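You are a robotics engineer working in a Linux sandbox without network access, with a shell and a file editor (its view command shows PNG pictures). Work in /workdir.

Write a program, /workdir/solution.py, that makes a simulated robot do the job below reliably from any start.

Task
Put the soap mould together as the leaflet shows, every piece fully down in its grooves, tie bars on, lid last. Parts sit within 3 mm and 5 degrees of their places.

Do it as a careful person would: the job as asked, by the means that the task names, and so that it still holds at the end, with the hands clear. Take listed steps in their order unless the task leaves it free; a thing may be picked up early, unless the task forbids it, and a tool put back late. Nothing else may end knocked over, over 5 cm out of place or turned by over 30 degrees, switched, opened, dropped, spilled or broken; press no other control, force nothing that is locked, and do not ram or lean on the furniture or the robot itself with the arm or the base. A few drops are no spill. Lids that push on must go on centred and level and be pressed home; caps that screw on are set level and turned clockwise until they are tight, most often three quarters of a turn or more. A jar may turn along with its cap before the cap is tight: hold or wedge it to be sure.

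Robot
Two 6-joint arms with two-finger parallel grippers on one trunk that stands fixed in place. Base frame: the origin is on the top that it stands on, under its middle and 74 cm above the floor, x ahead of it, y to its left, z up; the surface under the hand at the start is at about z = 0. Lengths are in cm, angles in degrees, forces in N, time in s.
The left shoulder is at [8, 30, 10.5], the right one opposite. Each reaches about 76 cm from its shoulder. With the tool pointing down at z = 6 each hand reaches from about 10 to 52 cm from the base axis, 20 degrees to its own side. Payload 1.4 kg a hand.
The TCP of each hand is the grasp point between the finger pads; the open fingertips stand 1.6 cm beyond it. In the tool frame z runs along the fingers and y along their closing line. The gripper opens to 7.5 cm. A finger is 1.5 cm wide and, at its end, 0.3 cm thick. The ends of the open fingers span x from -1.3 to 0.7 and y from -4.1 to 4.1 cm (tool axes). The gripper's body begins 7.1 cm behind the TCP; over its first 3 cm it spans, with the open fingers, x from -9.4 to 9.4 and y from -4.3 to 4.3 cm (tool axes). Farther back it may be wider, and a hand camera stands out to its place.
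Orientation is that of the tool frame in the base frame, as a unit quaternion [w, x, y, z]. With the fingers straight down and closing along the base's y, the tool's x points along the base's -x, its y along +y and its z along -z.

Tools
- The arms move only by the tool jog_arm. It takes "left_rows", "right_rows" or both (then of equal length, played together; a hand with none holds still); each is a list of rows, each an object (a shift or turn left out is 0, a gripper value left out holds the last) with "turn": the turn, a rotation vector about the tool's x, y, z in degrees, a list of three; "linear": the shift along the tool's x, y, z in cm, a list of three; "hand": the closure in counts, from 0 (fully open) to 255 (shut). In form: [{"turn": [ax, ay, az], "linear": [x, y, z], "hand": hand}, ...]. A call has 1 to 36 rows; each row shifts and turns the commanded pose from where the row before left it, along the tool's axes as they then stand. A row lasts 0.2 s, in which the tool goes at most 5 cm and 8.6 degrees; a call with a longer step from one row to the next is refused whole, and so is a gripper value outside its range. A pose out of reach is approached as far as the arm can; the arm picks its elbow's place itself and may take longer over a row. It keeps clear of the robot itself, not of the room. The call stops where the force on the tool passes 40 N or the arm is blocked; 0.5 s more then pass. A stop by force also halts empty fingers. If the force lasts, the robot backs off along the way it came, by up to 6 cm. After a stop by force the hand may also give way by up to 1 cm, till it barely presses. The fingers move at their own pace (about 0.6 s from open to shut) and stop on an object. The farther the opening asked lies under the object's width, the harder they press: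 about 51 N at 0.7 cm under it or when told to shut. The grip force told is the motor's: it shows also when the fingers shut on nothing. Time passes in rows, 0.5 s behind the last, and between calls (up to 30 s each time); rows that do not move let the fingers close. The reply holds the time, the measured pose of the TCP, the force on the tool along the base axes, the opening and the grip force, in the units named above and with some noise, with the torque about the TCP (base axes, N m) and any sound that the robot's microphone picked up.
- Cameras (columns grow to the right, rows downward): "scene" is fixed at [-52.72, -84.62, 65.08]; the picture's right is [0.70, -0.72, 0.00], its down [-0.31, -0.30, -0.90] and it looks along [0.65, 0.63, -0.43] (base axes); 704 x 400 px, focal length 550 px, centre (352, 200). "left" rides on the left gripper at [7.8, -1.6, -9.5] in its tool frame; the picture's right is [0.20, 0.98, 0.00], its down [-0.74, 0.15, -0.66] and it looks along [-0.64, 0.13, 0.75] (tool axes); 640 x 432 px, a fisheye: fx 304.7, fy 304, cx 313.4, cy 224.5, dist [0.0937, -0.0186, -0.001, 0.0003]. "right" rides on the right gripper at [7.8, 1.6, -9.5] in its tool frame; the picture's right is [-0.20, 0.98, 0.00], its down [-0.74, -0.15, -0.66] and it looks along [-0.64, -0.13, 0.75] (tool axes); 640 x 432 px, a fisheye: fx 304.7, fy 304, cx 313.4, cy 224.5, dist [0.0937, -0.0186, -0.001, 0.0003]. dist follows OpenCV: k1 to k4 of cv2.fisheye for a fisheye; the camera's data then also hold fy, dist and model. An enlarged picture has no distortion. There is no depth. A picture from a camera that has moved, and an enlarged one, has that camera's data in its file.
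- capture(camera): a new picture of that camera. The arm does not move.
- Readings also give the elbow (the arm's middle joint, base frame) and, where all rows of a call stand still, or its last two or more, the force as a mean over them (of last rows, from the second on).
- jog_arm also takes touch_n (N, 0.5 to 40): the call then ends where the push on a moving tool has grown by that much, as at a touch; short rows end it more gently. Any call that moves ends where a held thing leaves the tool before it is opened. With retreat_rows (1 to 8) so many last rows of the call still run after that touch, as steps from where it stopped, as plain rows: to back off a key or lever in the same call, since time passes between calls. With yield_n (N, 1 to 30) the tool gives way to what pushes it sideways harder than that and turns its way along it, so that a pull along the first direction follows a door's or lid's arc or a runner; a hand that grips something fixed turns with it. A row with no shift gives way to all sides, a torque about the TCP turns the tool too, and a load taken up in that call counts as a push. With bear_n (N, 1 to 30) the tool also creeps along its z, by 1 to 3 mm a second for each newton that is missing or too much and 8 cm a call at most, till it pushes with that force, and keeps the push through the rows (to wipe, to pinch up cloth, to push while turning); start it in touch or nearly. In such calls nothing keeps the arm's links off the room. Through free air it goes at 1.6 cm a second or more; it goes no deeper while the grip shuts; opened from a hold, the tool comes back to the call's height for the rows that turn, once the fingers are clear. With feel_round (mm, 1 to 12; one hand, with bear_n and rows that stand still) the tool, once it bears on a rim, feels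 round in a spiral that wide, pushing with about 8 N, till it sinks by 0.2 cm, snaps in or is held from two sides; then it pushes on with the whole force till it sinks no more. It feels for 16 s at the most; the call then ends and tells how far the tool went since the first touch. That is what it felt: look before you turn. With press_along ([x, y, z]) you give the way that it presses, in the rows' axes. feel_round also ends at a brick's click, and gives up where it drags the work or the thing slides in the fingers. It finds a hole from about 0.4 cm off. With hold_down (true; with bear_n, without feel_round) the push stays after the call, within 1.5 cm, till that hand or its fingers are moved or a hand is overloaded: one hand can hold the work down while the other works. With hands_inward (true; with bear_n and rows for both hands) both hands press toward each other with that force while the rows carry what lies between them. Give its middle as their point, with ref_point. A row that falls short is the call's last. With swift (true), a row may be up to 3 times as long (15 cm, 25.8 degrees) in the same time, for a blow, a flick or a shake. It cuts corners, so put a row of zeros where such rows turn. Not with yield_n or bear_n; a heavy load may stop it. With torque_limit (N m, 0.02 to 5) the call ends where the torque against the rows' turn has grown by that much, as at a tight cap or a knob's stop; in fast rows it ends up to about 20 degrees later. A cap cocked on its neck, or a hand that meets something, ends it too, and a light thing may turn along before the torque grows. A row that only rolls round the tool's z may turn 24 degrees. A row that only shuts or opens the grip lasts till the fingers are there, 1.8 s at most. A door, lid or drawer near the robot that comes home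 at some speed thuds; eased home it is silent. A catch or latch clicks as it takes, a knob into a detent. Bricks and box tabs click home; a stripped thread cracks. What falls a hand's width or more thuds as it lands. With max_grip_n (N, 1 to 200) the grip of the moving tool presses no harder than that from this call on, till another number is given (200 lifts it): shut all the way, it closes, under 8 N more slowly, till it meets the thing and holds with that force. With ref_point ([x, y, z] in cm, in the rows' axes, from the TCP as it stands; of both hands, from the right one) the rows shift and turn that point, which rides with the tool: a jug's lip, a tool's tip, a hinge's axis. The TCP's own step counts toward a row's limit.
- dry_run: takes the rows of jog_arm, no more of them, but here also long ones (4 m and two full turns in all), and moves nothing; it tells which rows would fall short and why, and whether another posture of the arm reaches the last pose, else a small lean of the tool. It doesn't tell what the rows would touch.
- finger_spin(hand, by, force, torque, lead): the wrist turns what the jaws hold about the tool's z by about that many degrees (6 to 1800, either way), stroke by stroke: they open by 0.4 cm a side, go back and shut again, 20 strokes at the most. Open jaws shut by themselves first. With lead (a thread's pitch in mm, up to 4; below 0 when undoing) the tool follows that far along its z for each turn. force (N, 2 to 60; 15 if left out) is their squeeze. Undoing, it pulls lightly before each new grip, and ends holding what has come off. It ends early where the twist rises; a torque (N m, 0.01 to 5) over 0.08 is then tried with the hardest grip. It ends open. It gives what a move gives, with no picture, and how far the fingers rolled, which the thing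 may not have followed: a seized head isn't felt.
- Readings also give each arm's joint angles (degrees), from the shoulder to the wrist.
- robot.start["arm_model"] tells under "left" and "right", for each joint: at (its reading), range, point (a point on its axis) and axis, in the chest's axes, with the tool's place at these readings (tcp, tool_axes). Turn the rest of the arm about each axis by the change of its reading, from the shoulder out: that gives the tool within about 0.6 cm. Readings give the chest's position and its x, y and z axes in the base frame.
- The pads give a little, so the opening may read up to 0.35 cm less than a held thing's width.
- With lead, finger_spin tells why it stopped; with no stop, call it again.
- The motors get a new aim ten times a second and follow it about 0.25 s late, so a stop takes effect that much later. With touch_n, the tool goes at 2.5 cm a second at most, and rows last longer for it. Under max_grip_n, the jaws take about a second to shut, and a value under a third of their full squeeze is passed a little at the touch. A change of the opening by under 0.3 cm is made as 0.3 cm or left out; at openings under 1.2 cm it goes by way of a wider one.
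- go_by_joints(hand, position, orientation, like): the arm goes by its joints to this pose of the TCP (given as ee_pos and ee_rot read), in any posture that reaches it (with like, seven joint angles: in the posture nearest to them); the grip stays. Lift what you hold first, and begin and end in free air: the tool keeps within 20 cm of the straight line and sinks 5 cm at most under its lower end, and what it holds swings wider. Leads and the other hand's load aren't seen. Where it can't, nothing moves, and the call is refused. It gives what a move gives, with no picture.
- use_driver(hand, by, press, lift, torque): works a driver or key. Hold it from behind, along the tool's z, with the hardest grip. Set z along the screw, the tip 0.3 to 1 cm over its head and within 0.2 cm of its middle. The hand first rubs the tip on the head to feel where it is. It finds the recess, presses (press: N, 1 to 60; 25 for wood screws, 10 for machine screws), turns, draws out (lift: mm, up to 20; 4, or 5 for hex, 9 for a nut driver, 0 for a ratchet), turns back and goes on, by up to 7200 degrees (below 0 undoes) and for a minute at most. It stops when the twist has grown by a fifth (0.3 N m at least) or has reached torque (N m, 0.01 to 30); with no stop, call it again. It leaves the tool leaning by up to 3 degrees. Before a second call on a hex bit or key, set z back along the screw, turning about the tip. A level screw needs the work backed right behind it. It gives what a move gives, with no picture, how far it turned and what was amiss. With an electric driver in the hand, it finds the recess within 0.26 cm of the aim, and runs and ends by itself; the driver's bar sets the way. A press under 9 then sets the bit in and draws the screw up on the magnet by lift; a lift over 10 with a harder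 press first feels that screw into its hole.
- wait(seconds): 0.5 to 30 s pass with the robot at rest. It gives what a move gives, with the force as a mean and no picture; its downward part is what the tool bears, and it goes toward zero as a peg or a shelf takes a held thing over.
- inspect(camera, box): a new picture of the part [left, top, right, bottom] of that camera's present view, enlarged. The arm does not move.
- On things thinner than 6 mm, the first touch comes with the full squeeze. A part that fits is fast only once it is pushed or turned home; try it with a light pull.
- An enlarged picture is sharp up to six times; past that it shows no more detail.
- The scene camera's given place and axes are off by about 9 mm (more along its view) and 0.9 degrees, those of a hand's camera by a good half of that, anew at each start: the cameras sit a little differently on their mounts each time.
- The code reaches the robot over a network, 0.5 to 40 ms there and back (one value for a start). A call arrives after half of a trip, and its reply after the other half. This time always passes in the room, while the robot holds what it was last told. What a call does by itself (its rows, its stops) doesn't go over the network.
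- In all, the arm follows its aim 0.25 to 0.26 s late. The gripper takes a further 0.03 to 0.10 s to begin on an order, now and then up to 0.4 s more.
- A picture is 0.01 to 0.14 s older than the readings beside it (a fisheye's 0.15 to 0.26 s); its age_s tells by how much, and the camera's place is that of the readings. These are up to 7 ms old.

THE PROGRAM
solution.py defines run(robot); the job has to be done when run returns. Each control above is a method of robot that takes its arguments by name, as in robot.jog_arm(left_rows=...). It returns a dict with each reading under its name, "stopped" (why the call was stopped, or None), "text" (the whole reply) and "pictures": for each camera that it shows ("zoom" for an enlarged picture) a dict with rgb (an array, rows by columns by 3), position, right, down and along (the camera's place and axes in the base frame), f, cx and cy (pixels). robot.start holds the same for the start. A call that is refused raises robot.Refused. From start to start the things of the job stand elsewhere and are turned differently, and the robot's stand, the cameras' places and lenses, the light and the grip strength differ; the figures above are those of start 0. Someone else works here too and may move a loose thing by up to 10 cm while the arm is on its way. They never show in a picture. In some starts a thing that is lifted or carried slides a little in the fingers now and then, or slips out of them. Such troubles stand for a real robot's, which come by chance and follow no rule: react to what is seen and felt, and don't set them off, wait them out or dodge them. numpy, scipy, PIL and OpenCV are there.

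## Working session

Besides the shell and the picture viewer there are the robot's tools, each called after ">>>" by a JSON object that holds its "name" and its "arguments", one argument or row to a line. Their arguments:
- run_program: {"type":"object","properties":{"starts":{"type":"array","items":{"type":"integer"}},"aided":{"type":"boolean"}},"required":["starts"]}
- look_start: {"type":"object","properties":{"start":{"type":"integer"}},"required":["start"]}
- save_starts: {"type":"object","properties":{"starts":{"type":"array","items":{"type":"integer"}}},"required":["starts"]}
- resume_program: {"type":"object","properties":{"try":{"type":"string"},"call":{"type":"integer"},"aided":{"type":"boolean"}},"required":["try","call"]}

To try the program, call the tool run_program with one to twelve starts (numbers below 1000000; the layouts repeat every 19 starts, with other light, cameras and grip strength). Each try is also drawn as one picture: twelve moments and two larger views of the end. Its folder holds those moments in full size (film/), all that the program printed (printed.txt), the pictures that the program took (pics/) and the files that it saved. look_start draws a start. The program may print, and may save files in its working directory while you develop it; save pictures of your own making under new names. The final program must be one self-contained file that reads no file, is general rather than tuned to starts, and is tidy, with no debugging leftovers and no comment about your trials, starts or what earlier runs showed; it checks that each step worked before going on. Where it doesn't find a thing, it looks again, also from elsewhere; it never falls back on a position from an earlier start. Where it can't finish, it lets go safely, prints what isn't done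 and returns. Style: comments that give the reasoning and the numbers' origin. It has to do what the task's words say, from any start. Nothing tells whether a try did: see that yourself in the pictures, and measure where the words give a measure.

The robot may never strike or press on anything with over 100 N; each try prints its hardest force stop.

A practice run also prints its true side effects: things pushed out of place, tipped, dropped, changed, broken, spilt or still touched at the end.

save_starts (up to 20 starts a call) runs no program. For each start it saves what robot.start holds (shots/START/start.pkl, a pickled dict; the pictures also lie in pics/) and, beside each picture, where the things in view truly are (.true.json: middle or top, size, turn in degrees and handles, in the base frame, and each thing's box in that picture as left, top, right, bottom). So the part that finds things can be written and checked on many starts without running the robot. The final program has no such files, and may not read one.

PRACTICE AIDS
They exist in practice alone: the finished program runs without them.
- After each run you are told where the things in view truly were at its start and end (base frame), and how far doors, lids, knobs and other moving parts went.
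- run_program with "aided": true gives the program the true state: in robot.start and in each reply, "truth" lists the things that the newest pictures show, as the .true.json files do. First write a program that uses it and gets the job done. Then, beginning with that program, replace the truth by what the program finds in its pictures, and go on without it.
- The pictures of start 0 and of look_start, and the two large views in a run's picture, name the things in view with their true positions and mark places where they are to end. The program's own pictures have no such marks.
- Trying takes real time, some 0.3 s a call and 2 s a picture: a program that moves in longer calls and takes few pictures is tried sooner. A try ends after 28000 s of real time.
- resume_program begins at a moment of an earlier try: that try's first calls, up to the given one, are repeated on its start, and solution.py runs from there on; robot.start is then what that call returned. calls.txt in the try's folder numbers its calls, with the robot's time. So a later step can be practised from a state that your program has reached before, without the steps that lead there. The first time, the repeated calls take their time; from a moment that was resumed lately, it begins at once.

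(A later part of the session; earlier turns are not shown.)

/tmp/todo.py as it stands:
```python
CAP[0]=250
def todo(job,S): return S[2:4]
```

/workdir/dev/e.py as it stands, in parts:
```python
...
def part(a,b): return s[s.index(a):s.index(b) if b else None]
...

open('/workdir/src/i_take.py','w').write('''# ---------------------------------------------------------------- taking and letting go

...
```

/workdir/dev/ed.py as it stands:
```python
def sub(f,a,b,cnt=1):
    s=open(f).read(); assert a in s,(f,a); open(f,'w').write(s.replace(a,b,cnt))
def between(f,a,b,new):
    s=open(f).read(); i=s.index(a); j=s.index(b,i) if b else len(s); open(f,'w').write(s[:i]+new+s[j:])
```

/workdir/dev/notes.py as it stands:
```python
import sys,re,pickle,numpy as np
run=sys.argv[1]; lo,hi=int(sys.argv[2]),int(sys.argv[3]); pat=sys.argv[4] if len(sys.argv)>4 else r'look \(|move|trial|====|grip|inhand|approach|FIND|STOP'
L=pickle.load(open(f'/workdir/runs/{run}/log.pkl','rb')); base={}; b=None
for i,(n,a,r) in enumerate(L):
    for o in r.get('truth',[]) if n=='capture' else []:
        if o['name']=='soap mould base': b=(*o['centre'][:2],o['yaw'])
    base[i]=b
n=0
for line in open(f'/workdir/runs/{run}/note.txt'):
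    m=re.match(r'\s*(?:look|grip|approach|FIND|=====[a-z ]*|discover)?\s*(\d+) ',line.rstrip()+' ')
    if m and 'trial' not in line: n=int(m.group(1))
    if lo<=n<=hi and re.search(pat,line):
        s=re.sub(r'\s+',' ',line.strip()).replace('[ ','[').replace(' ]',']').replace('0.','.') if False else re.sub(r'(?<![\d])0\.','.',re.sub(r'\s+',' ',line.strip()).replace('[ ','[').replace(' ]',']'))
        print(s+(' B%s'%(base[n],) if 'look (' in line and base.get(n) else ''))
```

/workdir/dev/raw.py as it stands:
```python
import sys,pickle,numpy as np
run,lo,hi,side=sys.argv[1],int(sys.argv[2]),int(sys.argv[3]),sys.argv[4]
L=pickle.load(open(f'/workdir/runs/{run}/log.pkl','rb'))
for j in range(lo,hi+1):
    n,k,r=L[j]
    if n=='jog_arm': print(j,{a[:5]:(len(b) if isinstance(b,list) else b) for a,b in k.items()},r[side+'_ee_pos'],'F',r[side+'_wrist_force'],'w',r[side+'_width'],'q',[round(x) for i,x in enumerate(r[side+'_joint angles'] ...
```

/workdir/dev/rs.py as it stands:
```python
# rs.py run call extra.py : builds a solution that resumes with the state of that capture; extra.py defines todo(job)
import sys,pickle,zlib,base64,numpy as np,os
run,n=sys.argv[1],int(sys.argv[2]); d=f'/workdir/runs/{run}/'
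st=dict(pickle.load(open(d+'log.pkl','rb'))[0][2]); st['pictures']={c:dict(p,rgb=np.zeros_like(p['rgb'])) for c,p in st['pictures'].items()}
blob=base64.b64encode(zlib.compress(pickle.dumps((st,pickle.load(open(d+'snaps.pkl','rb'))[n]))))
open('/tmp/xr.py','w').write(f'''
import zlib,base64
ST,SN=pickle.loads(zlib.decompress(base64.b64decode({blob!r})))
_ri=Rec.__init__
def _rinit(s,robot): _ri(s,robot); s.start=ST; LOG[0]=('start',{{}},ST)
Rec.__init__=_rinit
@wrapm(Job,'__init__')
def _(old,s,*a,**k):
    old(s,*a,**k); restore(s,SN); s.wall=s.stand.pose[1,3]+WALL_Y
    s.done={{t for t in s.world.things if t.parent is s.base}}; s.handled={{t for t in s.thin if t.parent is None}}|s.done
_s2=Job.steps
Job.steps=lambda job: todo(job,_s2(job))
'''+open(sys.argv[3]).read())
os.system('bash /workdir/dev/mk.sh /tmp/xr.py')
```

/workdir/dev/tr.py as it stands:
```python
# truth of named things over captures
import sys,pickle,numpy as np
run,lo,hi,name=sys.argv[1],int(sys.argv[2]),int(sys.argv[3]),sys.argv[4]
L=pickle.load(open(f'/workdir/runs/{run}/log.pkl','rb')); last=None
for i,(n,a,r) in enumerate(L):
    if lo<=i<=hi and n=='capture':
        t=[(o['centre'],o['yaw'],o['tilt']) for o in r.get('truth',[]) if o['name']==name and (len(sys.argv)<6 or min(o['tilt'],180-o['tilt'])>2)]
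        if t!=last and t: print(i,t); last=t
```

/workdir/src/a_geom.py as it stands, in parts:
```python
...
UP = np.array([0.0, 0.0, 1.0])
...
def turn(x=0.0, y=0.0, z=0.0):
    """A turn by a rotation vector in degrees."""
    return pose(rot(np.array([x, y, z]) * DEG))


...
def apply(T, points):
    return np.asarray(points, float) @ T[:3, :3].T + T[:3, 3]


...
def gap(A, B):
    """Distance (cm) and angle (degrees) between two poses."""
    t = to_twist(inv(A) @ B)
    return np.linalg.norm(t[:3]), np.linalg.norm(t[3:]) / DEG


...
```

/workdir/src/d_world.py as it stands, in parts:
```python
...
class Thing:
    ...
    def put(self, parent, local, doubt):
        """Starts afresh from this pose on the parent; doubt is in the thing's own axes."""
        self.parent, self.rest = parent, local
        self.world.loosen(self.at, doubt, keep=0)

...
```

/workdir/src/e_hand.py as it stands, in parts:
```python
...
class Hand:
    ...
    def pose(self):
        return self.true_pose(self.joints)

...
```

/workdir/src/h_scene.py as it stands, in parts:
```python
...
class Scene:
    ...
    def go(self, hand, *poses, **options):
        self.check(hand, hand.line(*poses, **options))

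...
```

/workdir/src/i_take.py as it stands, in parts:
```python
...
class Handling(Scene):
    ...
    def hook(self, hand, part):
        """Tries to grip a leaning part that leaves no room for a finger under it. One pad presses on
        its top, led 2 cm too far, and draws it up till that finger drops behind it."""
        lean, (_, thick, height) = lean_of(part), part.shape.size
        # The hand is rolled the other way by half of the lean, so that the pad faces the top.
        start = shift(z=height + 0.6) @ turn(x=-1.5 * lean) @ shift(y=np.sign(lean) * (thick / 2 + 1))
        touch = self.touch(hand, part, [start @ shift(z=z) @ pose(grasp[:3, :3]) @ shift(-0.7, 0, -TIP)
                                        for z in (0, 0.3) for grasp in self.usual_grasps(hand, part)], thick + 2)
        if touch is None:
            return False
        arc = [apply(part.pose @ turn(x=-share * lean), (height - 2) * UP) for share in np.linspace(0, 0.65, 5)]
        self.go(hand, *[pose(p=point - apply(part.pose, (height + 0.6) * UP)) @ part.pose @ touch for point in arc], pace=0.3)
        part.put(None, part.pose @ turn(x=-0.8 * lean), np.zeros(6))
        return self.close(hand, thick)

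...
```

>>> {"name": "resume_program", "arguments": {
  "try": "040_start119",
  "call": 77,
  "aided": true
}}

```text
start 119: the program ran to its end; ended at 346 s after 99 calls; force stops 0; side effects: none; picture: runs/046_start119/film.png
truly, at the start (base frame, cm): soap mould base middle [21.0, -3.1, 1.3], turned -64.0 degrees; grooved side middle [36.4, 44.0, 6.0], turned -8.0 degrees; grooved side middle [35.6, 38.5, 6.0], turned 172.0 degrees; mould lid middle [34.1, 28.3, 3.4], turned -8.0 degrees; end board middle [50.5, -31.5, 4.4], turned 0.0 degrees; end board middle [45.9, -31.5, 4.4], turned 0.0 degrees; divider middle [41.3, -31.5, 4.2], turned 0.0 degrees; divider middle [36.7, -31.5, 4.2], turned 0.0 degrees; divider middle [32.1, -31.5, 4.2], turned 0.0 degrees; divider middle [27.5, -31.5, 4.2], turned 0.0 degrees; divider middle [22.9, -31.5, 4.2], turned 0.0 degrees; tie bar middle [29.6, -50.7, 0.8], turned -90.0 degrees; tie bar middle [43.0, -46.0, 2.2], turned -4.0 degrees; soap mould dividers board middle [36.5, -36.5, 1.5], turned -90.0 degrees; soap mould sides board middle [34.9, 34.1, 1.5], turned -98.0 degrees; leaflet middle [64.5, -3.0, 13.3], turned -90.0 degrees
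truly, at the end (base frame, cm): soap mould base middle [27.4, 5.7, 1.3], turned -28.0 degrees; grooved side middle [29.7, 10.1, 5.8], turned -28.0 degrees; grooved side middle [25.1, 1.3, 5.8], turned 152.0 degrees; mould lid middle [34.1, 28.3, 3.4], turned -8.0 degrees; end board middle [50.5, -31.5, 4.4], turned 0.0 degrees; end board middle [45.9, -31.5, 4.4], turned 0.0 degrees; divider middle [41.3, -31.5, 4.2], turned 0.0 degrees; divider middle [36.7, -31.5, 4.2], turned 0.0 degrees; divider middle [32.1, -31.5, 4.2], turned 0.0 degrees; divider middle [27.5, -31.5, 4.2], turned 0.0 degrees; divider middle [22.9, -31.5, 4.2], turned 0.0 degrees; tie bar middle [29.6, -50.7, 0.8], turned -90.0 degrees; tie bar middle [43.0, -46.0, 2.2], turned -4.0 degrees; soap mould dividers board middle [36.5, -36.5, 1.5], turned -90.0 degrees; soap mould sides board middle [34.9, 34.1, 1.5], turned -98.0 degrees; leaflet middle [64.5, -3.0, 13.3], turned -90.0 degrees
FIND 0 6 side False lean 41 err [-0.12  0.07  0.12] tilt 41/41
HOOK 6
FIND 18 24 side False lean 41 err [-0.11  0.06  0.13] tilt 41/41
HOOK 24
The soap mould is put together.
s+67 s+32
```

```bash
cd /workdir && python3 dev/notes.py 046_start119 6 45 'look|approach|grip|inhand|best|hop'; python3 dev/raw.py 046_start119 10 42 left; python3 dev/tr.py 046_start119 0 60 'grooved side' | head
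```

```text
look 6 left .77 591 inn [-.1 -.04 -.01 -.09 -.1 .1] chi 3.3
best 6 side [] of 4 lean 41
best 6 side [0] of 2 lean 41
look 9 left 1.00 338 inn [-.07 -.02 .03 -.13 .09 -.16] chi 2.0
look 11 left .99 385 inn [-.17 .06 -. -.03 .37 .12] chi 4.3
look 13 left .98 386 inn [.05 -.04 .03 -.01 -.2 -.19] chi 2.8
approach 13 side True [-.09 .02 .11 .39 .03 .17] grasp [-.17 2.34 7.24] -16
grip 15 (0,) .0 41.1
grip 17 (1.5,) 1.5 .0
look 20 left .60 548 inn [.04 .01 .04 .01 -.12 .07] chi 2.0
look 22 left .85 614 inn [-.07 -. -.02 -.03 .1 -.] chi 3.8
look 24 left .77 611 inn [-.03 -.03 . -.03 .01 -.03] chi 2.4
best 24 side [] of 4 lean -6
best 24 side [] of 4 lean 41
best 24 side [] of 4 lean 41
best 24 side [0] of 2 lean 41
look 27 left .99 333 inn [-.08 -.03 .06 -.06 .06 -.04] chi 2.1
look 29 left .97 387 inn [-.05 .03 -.03 -.04 .01 .04] chi 2.5
look 31 left .97 385 inn [. .03 .03 .03 -.09 -.06] chi 1.4
hop 32 [1 0 0 0 0 0] [-.27 . . . . .] miss [.1 .06 .06 -.26 -.04 .]
approach 32 side True [.15 -.08 .11 .28 .2 .12] grasp [-.17 2.34 7.24] -16
grip 34 (0,) 1.35 57.1
inhand [-.03 -.09 -.01 -1.34 .14 .09] w 1.35
look 37 left .99 349 inn [.03 .09 .03 .1 -.09 .08] chi 1.7
look 41 left .91 808 inn [.01 .08 .07 .07 -.01 .07] chi 2.9
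hop 42 [1 1 1 1 1 1] [.28 -1.4 7.41 -7.62 .18 .21] miss [-.1 -.18 .08 -.04 -.13 -.21]
look 43 left .92 762 inn [-.02 -. -.02 .03 .06 .01] chi 2.5
43 look (-.01 .07) far [-.78 .05 2.17] near [-.7 .07 4.46] roll -.1 F [.9 -.9 -1.2] tilt [.2 -6.2] ERR [.12 .05 .1] tilt 4/4 B(27.4, 5.7, -28.0)
hop 44 [1 0 0 0 0 0] [.06 . . . . .] miss [.19 . .02 -.03 .05 .18]
hop 45 [1 0 0 0 0 0] [-.14 . . . . .] miss [.05 -.02 .08 -.06 . -.01]
hop 46 [1 0 0 0 0 0] [-.05 . . . . .] miss [.04 -.02 .02 -.01 . -.01]
10 {'left_': 4} [35.32, 38.37, 12.44] F [-0.8, -1.8, -0.8] w 3.38 q [-5, -4, 111, 51, 106, -17] 
12 {'left_': 6} [35.62, 41.28, 9.24] F [-0.7, -0.5, 1.1] w 3.38 q [-11, -1, 115, 44, 103, -24] 
14 {'left_': 22} [35.79, 39.54, 9.45] F [-0.4, 4.5, 3.9] w 3.42 q [-4, -3, 118, 41, 111, -18] 
15 {'left_': 6, 'max_g': 200} [35.35, 37.75, 8.83] F [-0.3, -0.2, 0.4] w 0.0 q [-4, -3, 118, 43, 106, -17] 
16 {'left_': 2} [35.31, 37.82, 8.7] F [-0.2, 0.6, 0.3] w 0.0 q [-4, -3, 118, 43, 106, -17] 
17 {'left_': 6} [35.36, 37.87, 8.71] F [-0.2, -0.1, 0.3] w 1.5 q [-4, -3, 118, 43, 106, -17] 
18 {'left_': 4} [35.3, 37.85, 14.08] F [0.6, 0.0, -1.5] w 1.5 q [-4, -3, 107, 56, 106, -17] 
19 {'left_': 14} [34.7, 38.27, 15.22] F [1.0, 0.9, 0.2] w 7.5 q [-21, 9, 88, 79, 90, 42] 
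21 {'left_': 24} [34.49, 38.87, 15.71] F [1.9, 0.9, 0.7] w 7.5 q [-8, 4, 94, 78, 92, -78] 
23 {'left_': 9} [27.12, 36.3, 17.84] F [0.5, 1.3, 0.9] w 7.5 q [-7, -19, 108, 73, 94, -34] 
25 {'left_': 5} [34.43, 35.24, 14.56] F [-1.1, 0.0, -0.5] w 3.38 q [1, -5, 106, 60, 108, -12] 
26 {'left_': 2} [34.88, 35.23, 14.64] F [-0.8, 0.7, 0.0] w 3.38 q [2, -4, 106, 59, 108, -12] 
28 {'left_': 4} [35.23, 38.5, 12.18] F [0.4, -0.5, 0.8] w 3.38 q [-5, -4, 112, 50, 106, -17] 
30 {'left_': 5} [35.36, 41.16, 9.18] F [0.3, 0.4, 0.9] w 3.38 q [-11, -1, 116, 44, 103, -23] 
32 {'left_': 2} [35.42, 41.25, 9.16] F [-0.3, 0.2, 0.1] w 3.38 q [-11, -1, 116, 44, 103, -23] 
33 {'left_': 22} [35.4, 37.95, 8.68] F [0.5, 0.0, 0.7] w 3.38 q [-4, -3, 119, 42, 107, -17] 
34 {'left_': 6, 'max_g': 200} [35.28, 37.59, 8.59] F [-0.1, 0.4, 0.3] w 1.35 q [-4, -3, 119, 43, 106, -16] 
35 {'left_': 5} [34.87, 37.51, 10.05] F [-0.3, -0.3, -2.2] w 1.35 q [-4, -3, 115, 48, 106, -17] 
36 {'left_': 6} [34.45, 37.34, 17.93] F [-2.2, 0.5, -2.9] w 1.35 q [-4, -3, 97, 68, 105, -17] 
38 {'left_': 2} [34.15, 37.18, 18.17] F [-0.5, -0.4, -2.2] w 1.35 q [-4, -2, 96, 70, 104, -16] 
39 {'left_': 14} [25.53, 2.31, 19.31] F [-1.5, 2.1, -3.2] w 1.35 q [54, 16, 70, 83, 96, 28] 
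40 {'left_': 4} [25.53, 1.97, 12.98] F [1.5, -1.2, -1.3] w 1.35 q [55, 15, 86, 70, 96, 28] 
42 {'left_': 5} [25.5, 1.88, 10.58] F [0.9, -0.9, -1.2] w 1.35 q [55, 13, 94, 62, 96, 28] 
2 [([36.4, 44.4, 6.0], -8.0, 7), ([35.3, 41.2, 6.1], 172.0, 41)]
37 [([36.4, 44.3, 6.0], -8.0, 6), ([34.0, 37.8, 16.8], 171.0, 19)]
41 [([36.4, 44.3, 6.0], -8.0, 6), ([24.6, 1.6, 11.4], 153.0, 6)]
43 [([36.4, 44.3, 6.0], -8.0, 6), ([24.6, 1.6, 9.0], 152.0, 4)]
47 [([36.4, 44.3, 6.0], -8.0, 6), ([24.5, 1.5, 9.0], 152.0, 4)]
52 [([36.4, 44.3, 6.0], -8.0, 6), ([24.6, 1.6, 9.0], 153.0, 4)]
57 [([36.4, 44.3, 6.0], -8.0, 6), ([24.5, 1.5, 9.0], 153.0, 4)]
60 [([36.4, 44.3, 6.0], -8.0, 6), ([24.6, 1.5, 7.5], 153.0, 3)]
```

```bash
cd /workdir/src && python3 - <<'E'
import sys; sys.path.insert(0,'../dev')
from ed import *
between('i_take.py',"        arc = [apply(part.pose @ turn(x=-share * lean)","        part.put(None, part.pose @ turn(x=-0.8",'''        for share in np.linspace(0, 0.9, 7):
            top = apply(turn(x=-share * lean), (height - 2) * UP)
            goal = part.pose @ pose(p=top - (height + 0.6) * UP) @ touch
            self.go(hand, goal, pace=0.3)
            if share > 0.5 and gap(hand.pose, goal)[0] < 1:  # nothing holds the finger back any more
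                break
''')
E
cd .. && python3 dev/rs.py 040_start119 77 /tmp/todo.py
```

```text
2331 solution.py
```

>>> {"name": "resume_program", "arguments": {
  "try": "040_start119",
  "call": 77,
  "aided": true
}}

```text
start 119: the program ran to its end; ended at 351 s after 103 calls; force stops 0; side effects: none; picture: runs/047_start119/film.png
truly, at the start (base frame, cm): soap mould base middle [21.0, -3.1, 1.3], turned -64.0 degrees; grooved side middle [36.4, 44.0, 6.0], turned -8.0 degrees; grooved side middle [35.6, 38.5, 6.0], turned 172.0 degrees; mould lid middle [34.1, 28.3, 3.4], turned -8.0 degrees; end board middle [50.5, -31.5, 4.4], turned 0.0 degrees; end board middle [45.9, -31.5, 4.4], turned 0.0 degrees; divider middle [41.3, -31.5, 4.2], turned 0.0 degrees; divider middle [36.7, -31.5, 4.2], turned 0.0 degrees; divider middle [32.1, -31.5, 4.2], turned 0.0 degrees; divider middle [27.5, -31.5, 4.2], turned 0.0 degrees; divider middle [22.9, -31.5, 4.2], turned 0.0 degrees; tie bar middle [29.6, -50.7, 0.8], turned -90.0 degrees; tie bar middle [43.0, -46.0, 2.2], turned -4.0 degrees; soap mould dividers board middle [36.5, -36.5, 1.5], turned -90.0 degrees; soap mould sides board middle [34.9, 34.1, 1.5], turned -98.0 degrees; leaflet middle [64.5, -3.0, 13.3], turned -90.0 degrees
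truly, at the end (base frame, cm): soap mould base middle [27.4, 5.7, 1.3], turned -27.0 degrees; grooved side middle [29.7, 10.1, 5.8], turned -27.0 degrees; grooved side middle [25.1, 1.3, 5.8], turned 152.0 degrees; mould lid middle [34.1, 28.3, 3.4], turned -8.0 degrees; end board middle [50.5, -31.5, 4.4], turned 0.0 degrees; end board middle [45.9, -31.5, 4.4], turned 0.0 degrees; divider middle [41.3, -31.5, 4.2], turned 0.0 degrees; divider middle [36.7, -31.5, 4.2], turned 0.0 degrees; divider middle [32.1, -31.5, 4.2], turned 0.0 degrees; divider middle [27.5, -31.5, 4.2], turned 0.0 degrees; divider middle [22.9, -31.5, 4.2], turned 0.0 degrees; tie bar middle [29.6, -50.7, 0.8], turned -90.0 degrees; tie bar middle [43.0, -46.0, 2.2], turned -4.0 degrees; soap mould dividers board middle [36.5, -36.5, 1.5], turned -90.0 degrees; soap mould sides board middle [34.9, 34.1, 1.5], turned -98.0 degrees; leaflet middle [64.5, -3.0, 13.3], turned -90.0 degrees
FIND 0 6 side False lean 41 err [-0.11  0.09  0.11] tilt 41/41
HOOK 6
FIND 58 70 stand False lean 5 
SLID 86 side [ 0.11 -0.02 -0.43 -0.07 -0.55 -0.1 ]
The soap mould is put together.
s+55 s+48
```

```bash
cd /workdir && cat src/a_geom.py src/b_shapes.py src/c_vision.py
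```

```text
"""Puts the soap mould together with two arms: base, sides, end boards, dividers, tie bars, lid.

The arms are soft and their readings are degrees off, while the grooves leave half a millimetre a
side. So the hand cameras guide every step: the edges of the parts' models are fitted to each
picture, which tells where the parts are, how they sit in the fingers, and how the arms err.
Each part is lined up just over its place, lowered lightly, let go and looked at again.

Lengths are in cm and forces in N; angles are in degrees wherever they are written as numbers.
"""
import re
from functools import partial
from itertools import product

import cv2
import numpy as np
from scipy.linalg import block_diag


# ---------------------------------------------------------------- rigid motions
# A pose is a 4 x 4 matrix in cm. A twist is (shift in cm, rotation vector in radians).

DEG = np.pi / 180
UP = np.array([0.0, 0.0, 1.0])


def unit(v):
    v = np.asarray(v, float)
    return v / np.maximum(np.linalg.norm(v, axis=-1, keepdims=True), 1e-12)


def rot(vector):
    return cv2.Rodrigues(np.asarray(vector, float).reshape(3))[0]


def rotvec(R):
    v = np.array([R[2, 1] - R[1, 2], R[0, 2] - R[2, 0], R[1, 0] - R[0, 1]]) / 2
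    sine, cosine = np.linalg.norm(v), (np.trace(R) - 1) / 2
    if cosine < -0.99:
        return cv2.Rodrigues(np.ascontiguousarray(R))[0].ravel()
    return v * np.arctan2(sine, cosine) / max(sine, 1e-12)


def nearest_rotation(M):
    u, _, vt = np.linalg.svd(np.asarray(M, float))
    return u @ vt


def pose(R=np.eye(3), p=(0, 0, 0)):
    T = np.eye(4)
    T[:3, :3], T[:3, 3] = R, p
    return T


def shift(x=0.0, y=0.0, z=0.0):
    return pose(p=(x, y, z))


def turn(x=0.0, y=0.0, z=0.0):
    """A turn by a rotation vector in degrees."""
    return pose(rot(np.array([x, y, z]) * DEG))


def inv(T):
    return pose(T[:3, :3].T, -T[:3, :3].T @ T[:3, 3])


def apply(T, points):
    return np.asarray(points, float) @ T[:3, :3].T + T[:3, 3]


def from_twist(t):
    return pose(rot(t[3:]), t[:3])


def to_twist(T):
    return np.r_[T[:3, 3], rotvec(T[:3, :3])]


def carry(T):
    """Converts a twist in the axes of T into a twist in the axes that T is given in."""
    R = T[:3, :3]
    return np.block([[R, np.cross(T[:3, 3], R.T).T], [np.zeros((3, 3)), R]])


def blend(A, B, share):
    """The pose on the straight way from A to B."""
    return pose(A[:3, :3] @ rot(share * rotvec(A[:3, :3].T @ B[:3, :3])),
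                A[:3, 3] + share * (B[:3, 3] - A[:3, 3]))


def gap(A, B):
    """Distance (cm) and angle (degrees) between two poses."""
    t = to_twist(inv(A) @ B)
    return np.linalg.norm(t[:3]), np.linalg.norm(t[3:]) / DEG


def within(A, B, distance, angle):
    return all(np.less(gap(A, B), (distance, angle)))


def heading(T):
    return np.arctan2(T[1, 0], T[0, 0]) / DEG


def upright(T):
    """The level pose on the table below T, with its heading."""
    return shift(*T[:2, 3]) @ turn(z=heading(T))


def wrap(angle, period=360.0):
    return (angle + period / 2) % period - period / 2


def spread(x, y, z, about_x, about_y, about_z):
    """Standard deviations of a twist, given in cm and degrees."""
    return np.array([x, y, z, about_x * DEG, about_y * DEG, about_z * DEG])


# ---------------------------------------------------------------- the parts
# Sizes in cm, measured on enlarged pictures of the kit. Every part has its origin in the middle
# of its underside, x along its length, y through its thickness and z up.

BASE_SIZE = (37.0, 15.0, 2.6)
SIDE_SIZE = (33.0, 1.4, 7.3)
END_SIZE = (9.6, 0.975, 6.0)
DIVIDER_SIZE = (9.6, 0.35, 5.45)
TIE_SIZE = (12.8, 2.2, 1.5)
LID_SIZE, PLUG_SIZE = (27.8, 11.3, 1.0), (25.7, 8.1, 0.4)  # the plug under the lid goes into the mould
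PLAY = 0.1  # a groove is this much wider and longer than its side
GROOVE_Y, GROOVE_FLOOR = 4.95, 1.2
SLOT_DEPTH, SLOT_PITCH, END_X = 0.6, 4.414, 13.535
END_SLOT, DIVIDER_SLOT = 1.1, 0.5
PIN_X, PIN_WIDTH, PIN_TOP = 15.3, 0.8, 9.2
MOULD_TOP = BASE_SIZE[2] + END_SIZE[2]
KNOB_WIDTH, KNOB_TOP = 3.0, 4.0
BOARD_TOP, HOLDER_TOP = 1.4, 3.0  # the two blue boards, and the wooden holders on them
RACK_X, RACK_Y, STAND_Y = 4.6 * np.arange(7) - 13.6, 5.0, (4.5, 10.0)  # the holders' slots
HOLDER_PLAY = 0.15

# Colours of upward faces as the hand cameras show them; only their differences are used.
PAINT = dict(table=(128, 118, 103), beech=(142, 110, 76), pine=(170, 147, 105), white=(208, 210, 212),
             red=(165, 77, 76), blue=(73, 98, 117), walnut=(87, 65, 51), grip=(58, 58, 58))
WALL, NOOK = -0.35, -1.0  # log brightness of an upright face, and of a face inside a groove


def taper(low, high, z, paint, nooks=(), shaded=True):
    """A piece between two rectangles (x limits, y limits) at the heights z. nooks names its
    faces inside grooves: 0 to 5 for -x, +x, -y, +y, -z, +z."""
    corners = [[[(sorted(r[0])[i], sorted(r[1])[j], h) for r, h in zip((low, high), z)]
                for j in (0, 1)] for i in (0, 1)]
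    return corners, np.log(PAINT[paint]), NOOK * np.isin(range(6), nooks), shaded and paint != 'grip'


def block(x, y, z, paint, nooks=(), shaded=True):
    return taper((x, y), (x, y), z, paint, nooks, shaded)


def around(middle, width):
    return middle - width / 2, middle + width / 2


class Shape:
    """A part as a union of six-faced pieces, with points along its outer edges. Round details
    are given as rough pieces (lumps), which hide things but have no edges to fit. glare is how much
    brighter or darker than expected the light may make a face."""

    def __init__(self, pieces, lumps=(), bevel=0.03, glare=0.25):
        corners, self.paints, self.nooks, self.shaded = map(np.array, zip(*pieces, *lumps))
        self.solid, self.bevel, self.glare = len(pieces), bevel, glare
        self.tips = corners.reshape(-1, 3)
        self.bounds = np.array([self.tips.min(0), self.tips.max(0)])
        body = corners[:max(self.solid, 1)].reshape(-1, 3)  # the bounds without the lumps
        self.body = np.array([body.min(0), body.max(0)])
        self.corners = np.stack(np.meshgrid(*self.body.T), -1).reshape(-1, 3)
        self.middle, self.size = self.body.mean(0), np.ptp(self.body, axis=0)
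        faces = np.concatenate([np.moveaxis(corners, 1 + axis, 1) for axis in range(3)], 1)
        middles = faces.mean((2, 3))
        self.normals = unit(np.cross(faces[:, :, 1, 1] - faces[:, :, 0, 0], faces[:, :, 1, 0] - faces[:, :, 0, 1]))
        self.normals *= np.sign((self.normals * (middles - middles.mean(1, keepdims=True))).sum(2, keepdims=True))
        self.offsets = (self.normals * middles).sum(2)
        planes = np.rint(200 * np.dstack([self.normals, self.offsets])).astype(int).reshape(-1, 4)
        self.planes = np.unique(planes, axis=0, return_inverse=True)[1].reshape(-1, 6)

        rows = [np.zeros((0, 13))]
        for piece, normals in zip(corners[:self.solid], self.normals):
            for a, b, c in ((0, 1, 2), (1, 2, 0), (2, 0, 1)):
                for i, j in ((0, 0), (0, 1), (1, 0), (1, 1)):
                    start, end = piece.transpose(a, b, c, 3)[:, i, j]
                    along, n1, n2 = unit(end - start), normals[2 * b + i], normals[2 * c + j]
                    p = start + np.arange(0.08, np.linalg.norm(end - start) - 0.079, 0.08)[:, None] * along
                    # A piece's edge is an edge of the part where its three other quadrants are empty.
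                    p = p[np.all([self.distance(p + 0.01 * d, self.solid) > 0 for d in (n1 + n2, n1 - n2, n2 - n1)], 0)]
                    rows.append(np.c_[p, np.tile(np.r_[along, n1, n2, len(rows)], (len(p), 1))])
        rows = np.vstack(rows)
        self.points, self.along, self.face1, self.face2 = (rows[:, k:k + 3] for k in (0, 3, 6, 9))
        self.edge = rows[:, 12].astype(int)
        self.short = np.bincount(self.edge)[self.edge] < 16

    def distance(self, points, pieces=None):
        """How far points lie outside the part at least; below 0 inside."""
        return (np.tensordot(points, self.normals[:pieces], (1, 2)) - self.offsets[:pieces]).max(2).min(1)

    def tones(self, piece, face, up):
        """The log colours of faces, which are the darker the less they look up."""
        shade = self.shaded[piece] * np.interp(self.normals[piece, face] @ up, (-1, 0, 1), (NOOK, WALL, 0))
        return self.paints[piece] + np.minimum(shade, self.nooks[piece, face])[:, None]

    def cast(self, origin, rays):
        """For rays from one point: the distance to the part, the piece and the face that they meet."""
        reach = np.full(len(rays), np.inf)
        piece, face = np.zeros(len(rays), int), np.zeros(len(rays), int)
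        t = (self.bounds - origin)[:, None] / np.where(rays == 0, 1e-12, rays)
        near = np.flatnonzero(np.maximum(t.min(0).max(1), 0) <= t.max(0).min(1))
        if len(near):
            rate = np.tensordot(self.normals.swapaxes(0, 1), rays[near], (2, 1))
            t = (self.offsets - self.normals @ origin).T[:, :, None] / np.where(rate == 0, 1e-12, rate)
            enter, leave = np.where(rate < 0, t, -np.inf), np.where(rate < 0, np.inf, t).min(0)
            first = enter.max(0)
            first[(first > leave) | (first < 0)] = np.inf
            k, n = first.argmin(0), np.arange(len(near))
            reach[near], piece[near], face[near] = first[k, n], k, enter[:, k, n].argmax(0)
        return reach, piece, face


def plain(size, paint, **details):
    return Shape([block(around(0, size[0]), around(0, size[1]), (0, size[2]), paint)], **details)


def base_shape():
    length, width, height = BASE_SIZE
    rise, half = (GROOVE_FLOOR, height), (SIDE_SIZE[0] + PLAY) / 2
    inner, outer = around(GROOVE_Y, SIDE_SIZE[1] + PLAY)
    return Shape([block(around(0, length), around(0, width), (0, GROOVE_FLOOR), 'beech', [5]),
                  block((-half, half), (-inner, inner), rise, 'beech', [2, 3]),
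                  block((-half, half), (outer, width / 2), rise, 'beech', [2]),
                  block((-half, half), (-outer, -width / 2), rise, 'beech', [3]),
                  block((half, length / 2), around(0, width), rise, 'beech', [0]),
                  block((-half, -length / 2), around(0, width), rise, 'beech', [1])])


def side_shape():
    """Its slots face -y."""
    length, thick, height = SIDE_SIZE
    slots = [around(-END_X, END_SLOT),
             *[around(k * SLOT_PITCH, DIVIDER_SLOT) for k in range(-2, 3)],
             around(END_X, END_SLOT)]
    teeth = between_slots(-length / 2, length / 2, slots)
    back = SLOT_DEPTH - thick / 2
    pieces = [block(around(0, length), (back, thick / 2), (0, height), 'pine', [2])]
    pieces += [block(x, (-thick / 2, back), (0, height), 'pine', [f for f in (0, 1) if abs(x[f]) < length / 2])
               for x in teeth]
    pins = [block(around(x, PIN_WIDTH), around(0, PIN_WIDTH), (height, PIN_TOP), 'beech') for x in (-PIN_X, PIN_X)]
    return Shape(pieces, pins)


def lid_shape():
    """The light may show its rim as bright as its top, so only its outline counts."""
    plate = PLUG_SIZE[2], PLUG_SIZE[2] + LID_SIZE[2]
    return Shape([block(around(0, PLUG_SIZE[0]), around(0, PLUG_SIZE[1]), (0, plate[0]), 'pine', [0, 1, 2, 3]),
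                  block(around(0, LID_SIZE[0]), around(0, LID_SIZE[1]), plate, 'pine', shaded=False)],
                 [block(around(0, KNOB_WIDTH), around(0, KNOB_WIDTH), (plate[1], KNOB_TOP), 'walnut')], 0.24)


def between_slots(low, high, slots):
    """The stretches from low to high that these slots leave."""
    return np.r_[low, np.ravel(slots), high].reshape(-1, 2)


def rack_shape():
    """The board with the slotted block that the dividers and end boards stand in."""
    length, rise, row = around(0.1, 31.0), (BOARD_TOP, HOLDER_TOP), around(RACK_Y, END_SIZE[0] + HOLDER_PLAY)
    slots = [around(x, size[1] + HOLDER_PLAY) for x, size in zip(RACK_X, 5 * [DIVIDER_SIZE] + 2 * [END_SIZE])]
    return Shape([block(around(0, 35), around(0, 23), (0, BOARD_TOP), 'blue'),
                  block(length, (RACK_Y - 5.8, row[0]), rise, 'beech', [3]),
                  block(length, (row[1], RACK_Y + 5.8), rise, 'beech', [2]),
                  *[block(x, row, rise, 'beech', [f for f in (0, 1) if x[f] not in length])
                    for x in between_slots(*length, slots)]], bevel=0.1)


def stand_shape():
    """The board with the two holders that the sides stand in."""
    length, slots = (2.45, 11.9), [around(y, SIDE_SIZE[1] + HOLDER_PLAY) for y in STAND_Y]
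    holders = [block(around(x, 3), y, (BOARD_TOP, HOLDER_TOP), 'beech') for x in (-11.1, 11.1) for y in between_slots(*length, slots)]
    return Shape([block(around(0, 35), around(0, 25), (0, BOARD_TOP), 'blue'), *holders], bevel=0.1)


# Sections through a finger in the tool's axes: z, the limits in x, and the thickness.
FINGER = [(-5.0, (-5.2, 0.75), 2.34), (-1.0, (-2.5, 0.72), 0.72), (0.9, (-1.12, 0.73), 0.39), (1.6, (-0.38, 0.7), 0.28)]


def finger_shape(sign):
    """The finger on this side of y, with its pad at y = 0; the lump is its carriage."""
    pieces = [taper((a[1], (0, sign * a[2])), (b[1], (0, sign * b[2])), (a[0], b[0]), 'grip')
              for a, b in zip(FINGER, FINGER[1:])]
    return Shape(pieces, [block((-5.5, 1.0), (0, sign * 2.6), (-7.1, FINGER[0][0]), 'grip')], 0.05)


def palm_shape():
    return Shape([], [block((-9.4, 2.5), (-6.5, 6.5), (-9.0, -6.5), 'grip')])


# ---------------------------------------------------------------- pictures and their edges

class Picture:
    """One picture with its lens. offset is where it was taken from, seen from the camera's present place."""

    def __init__(self, data):
        self.f = np.array([data['f'], data.get('fy', data['f'])])
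        self.centre = np.array([data['cx'], data['cy']]) - (0.5 if 'dist' in data else 0.1)
        self.bend = np.r_[np.asarray(data['dist'])[::-1], 1.0] if data.get('model') == 'fisheye' else None
        self.rgb = np.ascontiguousarray(data['rgb'])
        self.size = np.array(self.rgb.shape[1::-1])
        self.smooth = cv2.GaussianBlur(self.rgb.astype(np.float32), (0, 0), 0.7)
        self.offset = np.eye(4)

    def project(self, p):
        """Pixels of points in the camera's frame."""
        if self.bend is None:
            return p[..., :2] / np.maximum(p[..., 2:], 1e-3) * self.f + self.centre
        radius = np.hypot(p[..., 0], p[..., 1]) + 1e-12
        angle = np.arctan2(radius, p[..., 2])
        angle = angle * np.polyval(self.bend, np.minimum(angle, 1.4) ** 2)
        return p[..., :2] * (angle / radius)[..., None] * self.f + self.centre

    def rays(self, pixels):
        flat = (pixels - self.centre) / self.f
        if self.bend is None:
            return unit(np.concatenate([flat, np.ones_like(flat[..., :1])], -1))
        radius = angle = np.linalg.norm(flat, axis=-1, keepdims=True) + 1e-12
        for _ in range(6):
            angle = radius / np.polyval(self.bend, angle ** 2)
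        return np.concatenate([flat / radius * np.sin(angle), np.cos(angle)], -1)

    def shows(self, pixels, border=4):
        inside = ((pixels > border) & (pixels < self.size - 1 - border)).all(-1)
        if self.bend is not None:  # the fisheye's corners are black beyond this radius
            inside &= np.linalg.norm(pixels - self.centre, axis=-1) < 345 - border
        return inside

    def colours(self, pixels):
        return cv2.remap(self.smooth, pixels.astype(np.float32), None, cv2.INTER_LINEAR,
                         borderMode=cv2.BORDER_REPLICATE)


# Brightness, and two hues that count more: shadows change the first and hardly the others.
CONTRAST = np.array([[1 / 3, 1 / 3, 1 / 3], [1.5, -1.5, 0], [0, 1.5, -1.5]])
PLANES = 1000  # more than any shape has; a surface's label is its thing's number times this, plus its plane


def trace(things, poses, eye, rays):
    """What rays from the eye meet first: distance, the surface's label (0: table, -1: lump) and colour."""
    reach = np.where(rays[:, 2] < -1e-6, -eye[2] / np.minimum(rays[:, 2], -1e-6), 1e4)
    label, tone = np.zeros(len(rays), int), np.tile(np.log(PAINT['table']), (len(rays), 1))
    for k, (thing, where) in enumerate(zip(things, poses)):
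        shape, R = thing.shape, where[:3, :3]
        t, piece, face = shape.cast((eye - where[:3, 3]) @ R, rays @ R)
        hit = t < reach
        piece, face = piece[hit], face[hit]
        reach[hit], tone[hit] = t[hit], shape.tones(piece, face, R[2])
        label[hit] = np.where(piece < shape.solid, (k + 1) * PLANES + shape.planes[piece, face], -1)
    return reach, label, tone


class Edges:
    """Points on the edges that a picture should show, with the evidence for an edge at each pixel
    along their normals. Things that are not traced only hide others."""

    def __init__(self, picture, camera, poses, things, traced, reach, spacing):
        self.picture, self.reach = picture, reach
        rows = np.vstack([np.zeros((0, 8))] + [self.outline(thing.shape, k, inv(camera) @ poses[k], spacing)
                                               for k, thing in enumerate(things) if thing in traced])
        self.owner, self.edge, self.local = rows[:, 0].astype(int), rows[:, 1].astype(int), rows[:, 2:5]
        self.lengthwise = np.abs(rows[:, 5]) > 0.7
        seen, turned = self.in_camera(camera, poses)
        self.pixel = picture.project(seen)
        tangent = unit(picture.project(seen + 0.01 * np.einsum('nij,nj->ni', turned, rows[:, 5:])) - self.pixel)
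        self.normal = tangent[:, ::-1] * [1, -1]

        # Keep edges that nothing hides and that have a plain surface on either hand:
        # a neighbour within 2.5 pixels would pull the measurement aside.
        probes = self.pixel + np.array([-2.5, -0.4, 0.4, 2.5])[:, None, None] * self.normal
        rays = np.vstack([picture.rays(probes).reshape(-1, 3), unit(seen)]) @ camera[:3, :3].T
        far, label, tone = (a.reshape(5, len(seen), *a.shape[1:]) for a in trace(things, poses, camera[:3, 3], rays))
        rounding = 2 * np.array([t.shape.bevel for t in things])[self.owner] + 0.12
        self.glare = np.array([t.shape.glare for t in things])[self.owner]
        self.step = (tone[3] - tone[0]) @ CONTRAST.T
        keep = far[4] > np.linalg.norm(seen, axis=1) - rounding
        keep &= (label[:4] >= 0).all(0) & (label[0] != label[3])
        # A fallen end board lies on its own kind of wood, and shows only by the light that it catches.
        fallen = np.array([t.parent is None for t in things])[self.owner] & (self.glare > 0.5)
        keep &= fallen | (np.linalg.norm(self.step, axis=1) > 0.15)
        keep &= ((label[1:3] == label[0]) | (label[1:3] == label[3])).all(0)
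        for name in ('owner', 'edge', 'local', 'lengthwise', 'pixel', 'normal', 'glare', 'step'):
            setattr(self, name, getattr(self, name)[keep])
        self.measure()

    def outline(self, shape, index, in_camera, spacing):
        """Edge points of one thing, evenly spaced in the picture."""
        sight = inv(in_camera)[:3, 3] - shape.points
        front1, front2 = (sight * shape.face1).sum(1) > 0, (sight * shape.face2).sum(1) > 0
        k = np.flatnonzero(front1 | front2)
        seen = apply(in_camera, shape.points[k])
        pixel = self.picture.project(seen)
        inside = self.picture.shows(pixel) & (seen[:, 2] > 1)
        k, pixel = k[inside], pixel[inside]
        # Short edges get their points closer together, as they alone tell where a thin part ends.
        steps = np.linalg.norm(np.diff(pixel, axis=0, prepend=pixel[:1]), axis=1)
        steps = np.minimum(steps * np.where(shape.short[k], 3, 1), spacing)
        k = k[np.diff(np.cumsum(steps) // spacing, prepend=0) > 0]
        # Edges are rounded: an outline lies where the line of sight grazes the rounding.
        corner = shape.face1[k] + shape.face2[k]
        graze = unit(np.cross(sight[k], shape.along[k]))
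        graze *= np.sign((graze * corner).sum(1, keepdims=True))
        out = np.where((front1 & front2)[k, None], unit(corner), graze)
        return np.c_[np.full(len(k), index), shape.edge[k], shape.points[k] + shape.bevel * (out - corner), shape.along[k]]

    def measure(self):
        """Scores each place along the normals by how well the colours change the expected way."""
        count, reach = len(self.pixel), self.reach
        self.score, self.peaks = np.zeros((count, 2 * reach + 1)), np.full((count, 2 * reach + 1), np.inf)
        if not count:
            return
        across = np.arange(-reach - 2, reach + 3)[:, None] * self.normal[:, None]
        tangent = (self.normal[:, ::-1] * [1, -1])[:, None]
        strip = np.mean([self.picture.colours(self.pixel[:, None] + across + s * tangent) for s in (-1.5, 0, 1.5)], 0)
        level = cv2.blur(strip, (5, 1)) + 8.0
        slope = strip[:, 2:] - strip[:, :-2]
        change = (slope / level[:, 1:-1]) @ CONTRAST.T
        size = np.linalg.norm(change, axis=2) + 1e-9
        expected = unit(self.step + np.array([-1, 1])[:, None, None] * self.glare[:, None] * (1, 0, 0))
        agreement = (change * expected[:, :, None]).sum(3).max(0) / size
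        strength = size * np.clip(agreement + 0.3, 0, 1)
        self.score = (strength ** 2 / (strength ** 2 + 0.12 ** 2))[:, 1:-1]
        # The edge's place is where the plain (not the relative) change peaks: that has no bias to the dark.
        plain_size = np.linalg.norm((slope / level.mean(1, keepdims=True)) @ CONTRAST.T, axis=2)
        before, here, after = plain_size[:, :-2], plain_size[:, 1:-1], plain_size[:, 2:]
        peak = (here > before) & (here >= after) & (self.score > 0.15)
        fraction = 0.5 * (after - before) / np.maximum(2 * here - before - after, 1e-9)
        # Blur spreads light into the dark: an edge shows 0.22 pixels aside for each factor e of contrast.
        light = np.log(strip.mean(2) + 5.0)
        bleed = 0.22 * (light[:, :-4] - light[:, 4:])
        self.peaks = np.where(peak, np.arange(-reach, reach + 1) + fraction - bleed, np.inf)

    def in_camera(self, camera, poses):
        """The points in the camera's frame, and the rotations of their things into it."""
        T = (inv(camera) @ np.array(poses))[self.owner]
        return np.einsum('nij,nj->ni', T[:, :3, :3], self.local) + T[:, :3, 3], T[:, :3, :3]

    def offsets(self, camera, poses):
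        """How far the points have moved along their normals, and the slope of that by the twists
        of the camera and of each thing."""
        seen, turned = self.in_camera(camera, poses)
        pixel = self.picture.project(seen)
        slope = np.stack([((self.picture.project(seen + 1e-4 * e) - pixel) * self.normal).sum(1)
                          for e in np.eye(3)], 1) / 1e-4
        by_twist = np.zeros((len(seen), len(poses) + 1, 6))
        by_twist[:, 0] = -np.c_[slope, np.cross(seen, slope)] @ carry(inv(self.picture.offset))
        own = np.einsum('ni,nij->nj', slope, turned)
        by_twist[np.arange(len(seen)), self.owner + 1] = np.c_[own, np.cross(self.local, own)]
        return ((pixel - self.pixel) * self.normal).sum(1), by_twist.reshape(len(seen), 6 * len(poses) + 6)

    def match(self, moved, width):
        """Distance to the likeliest edge near each point, and that match's weight."""
        miss = self.peaks - moved[:, None]
        weight = self.score * np.maximum(0, 1 - (miss / width) ** 2) ** 2
        best, n = weight.argmax(1), np.arange(len(moved))
        return np.where(weight[n, best] > 0, miss[n, best], 0), weight[n, best]
```

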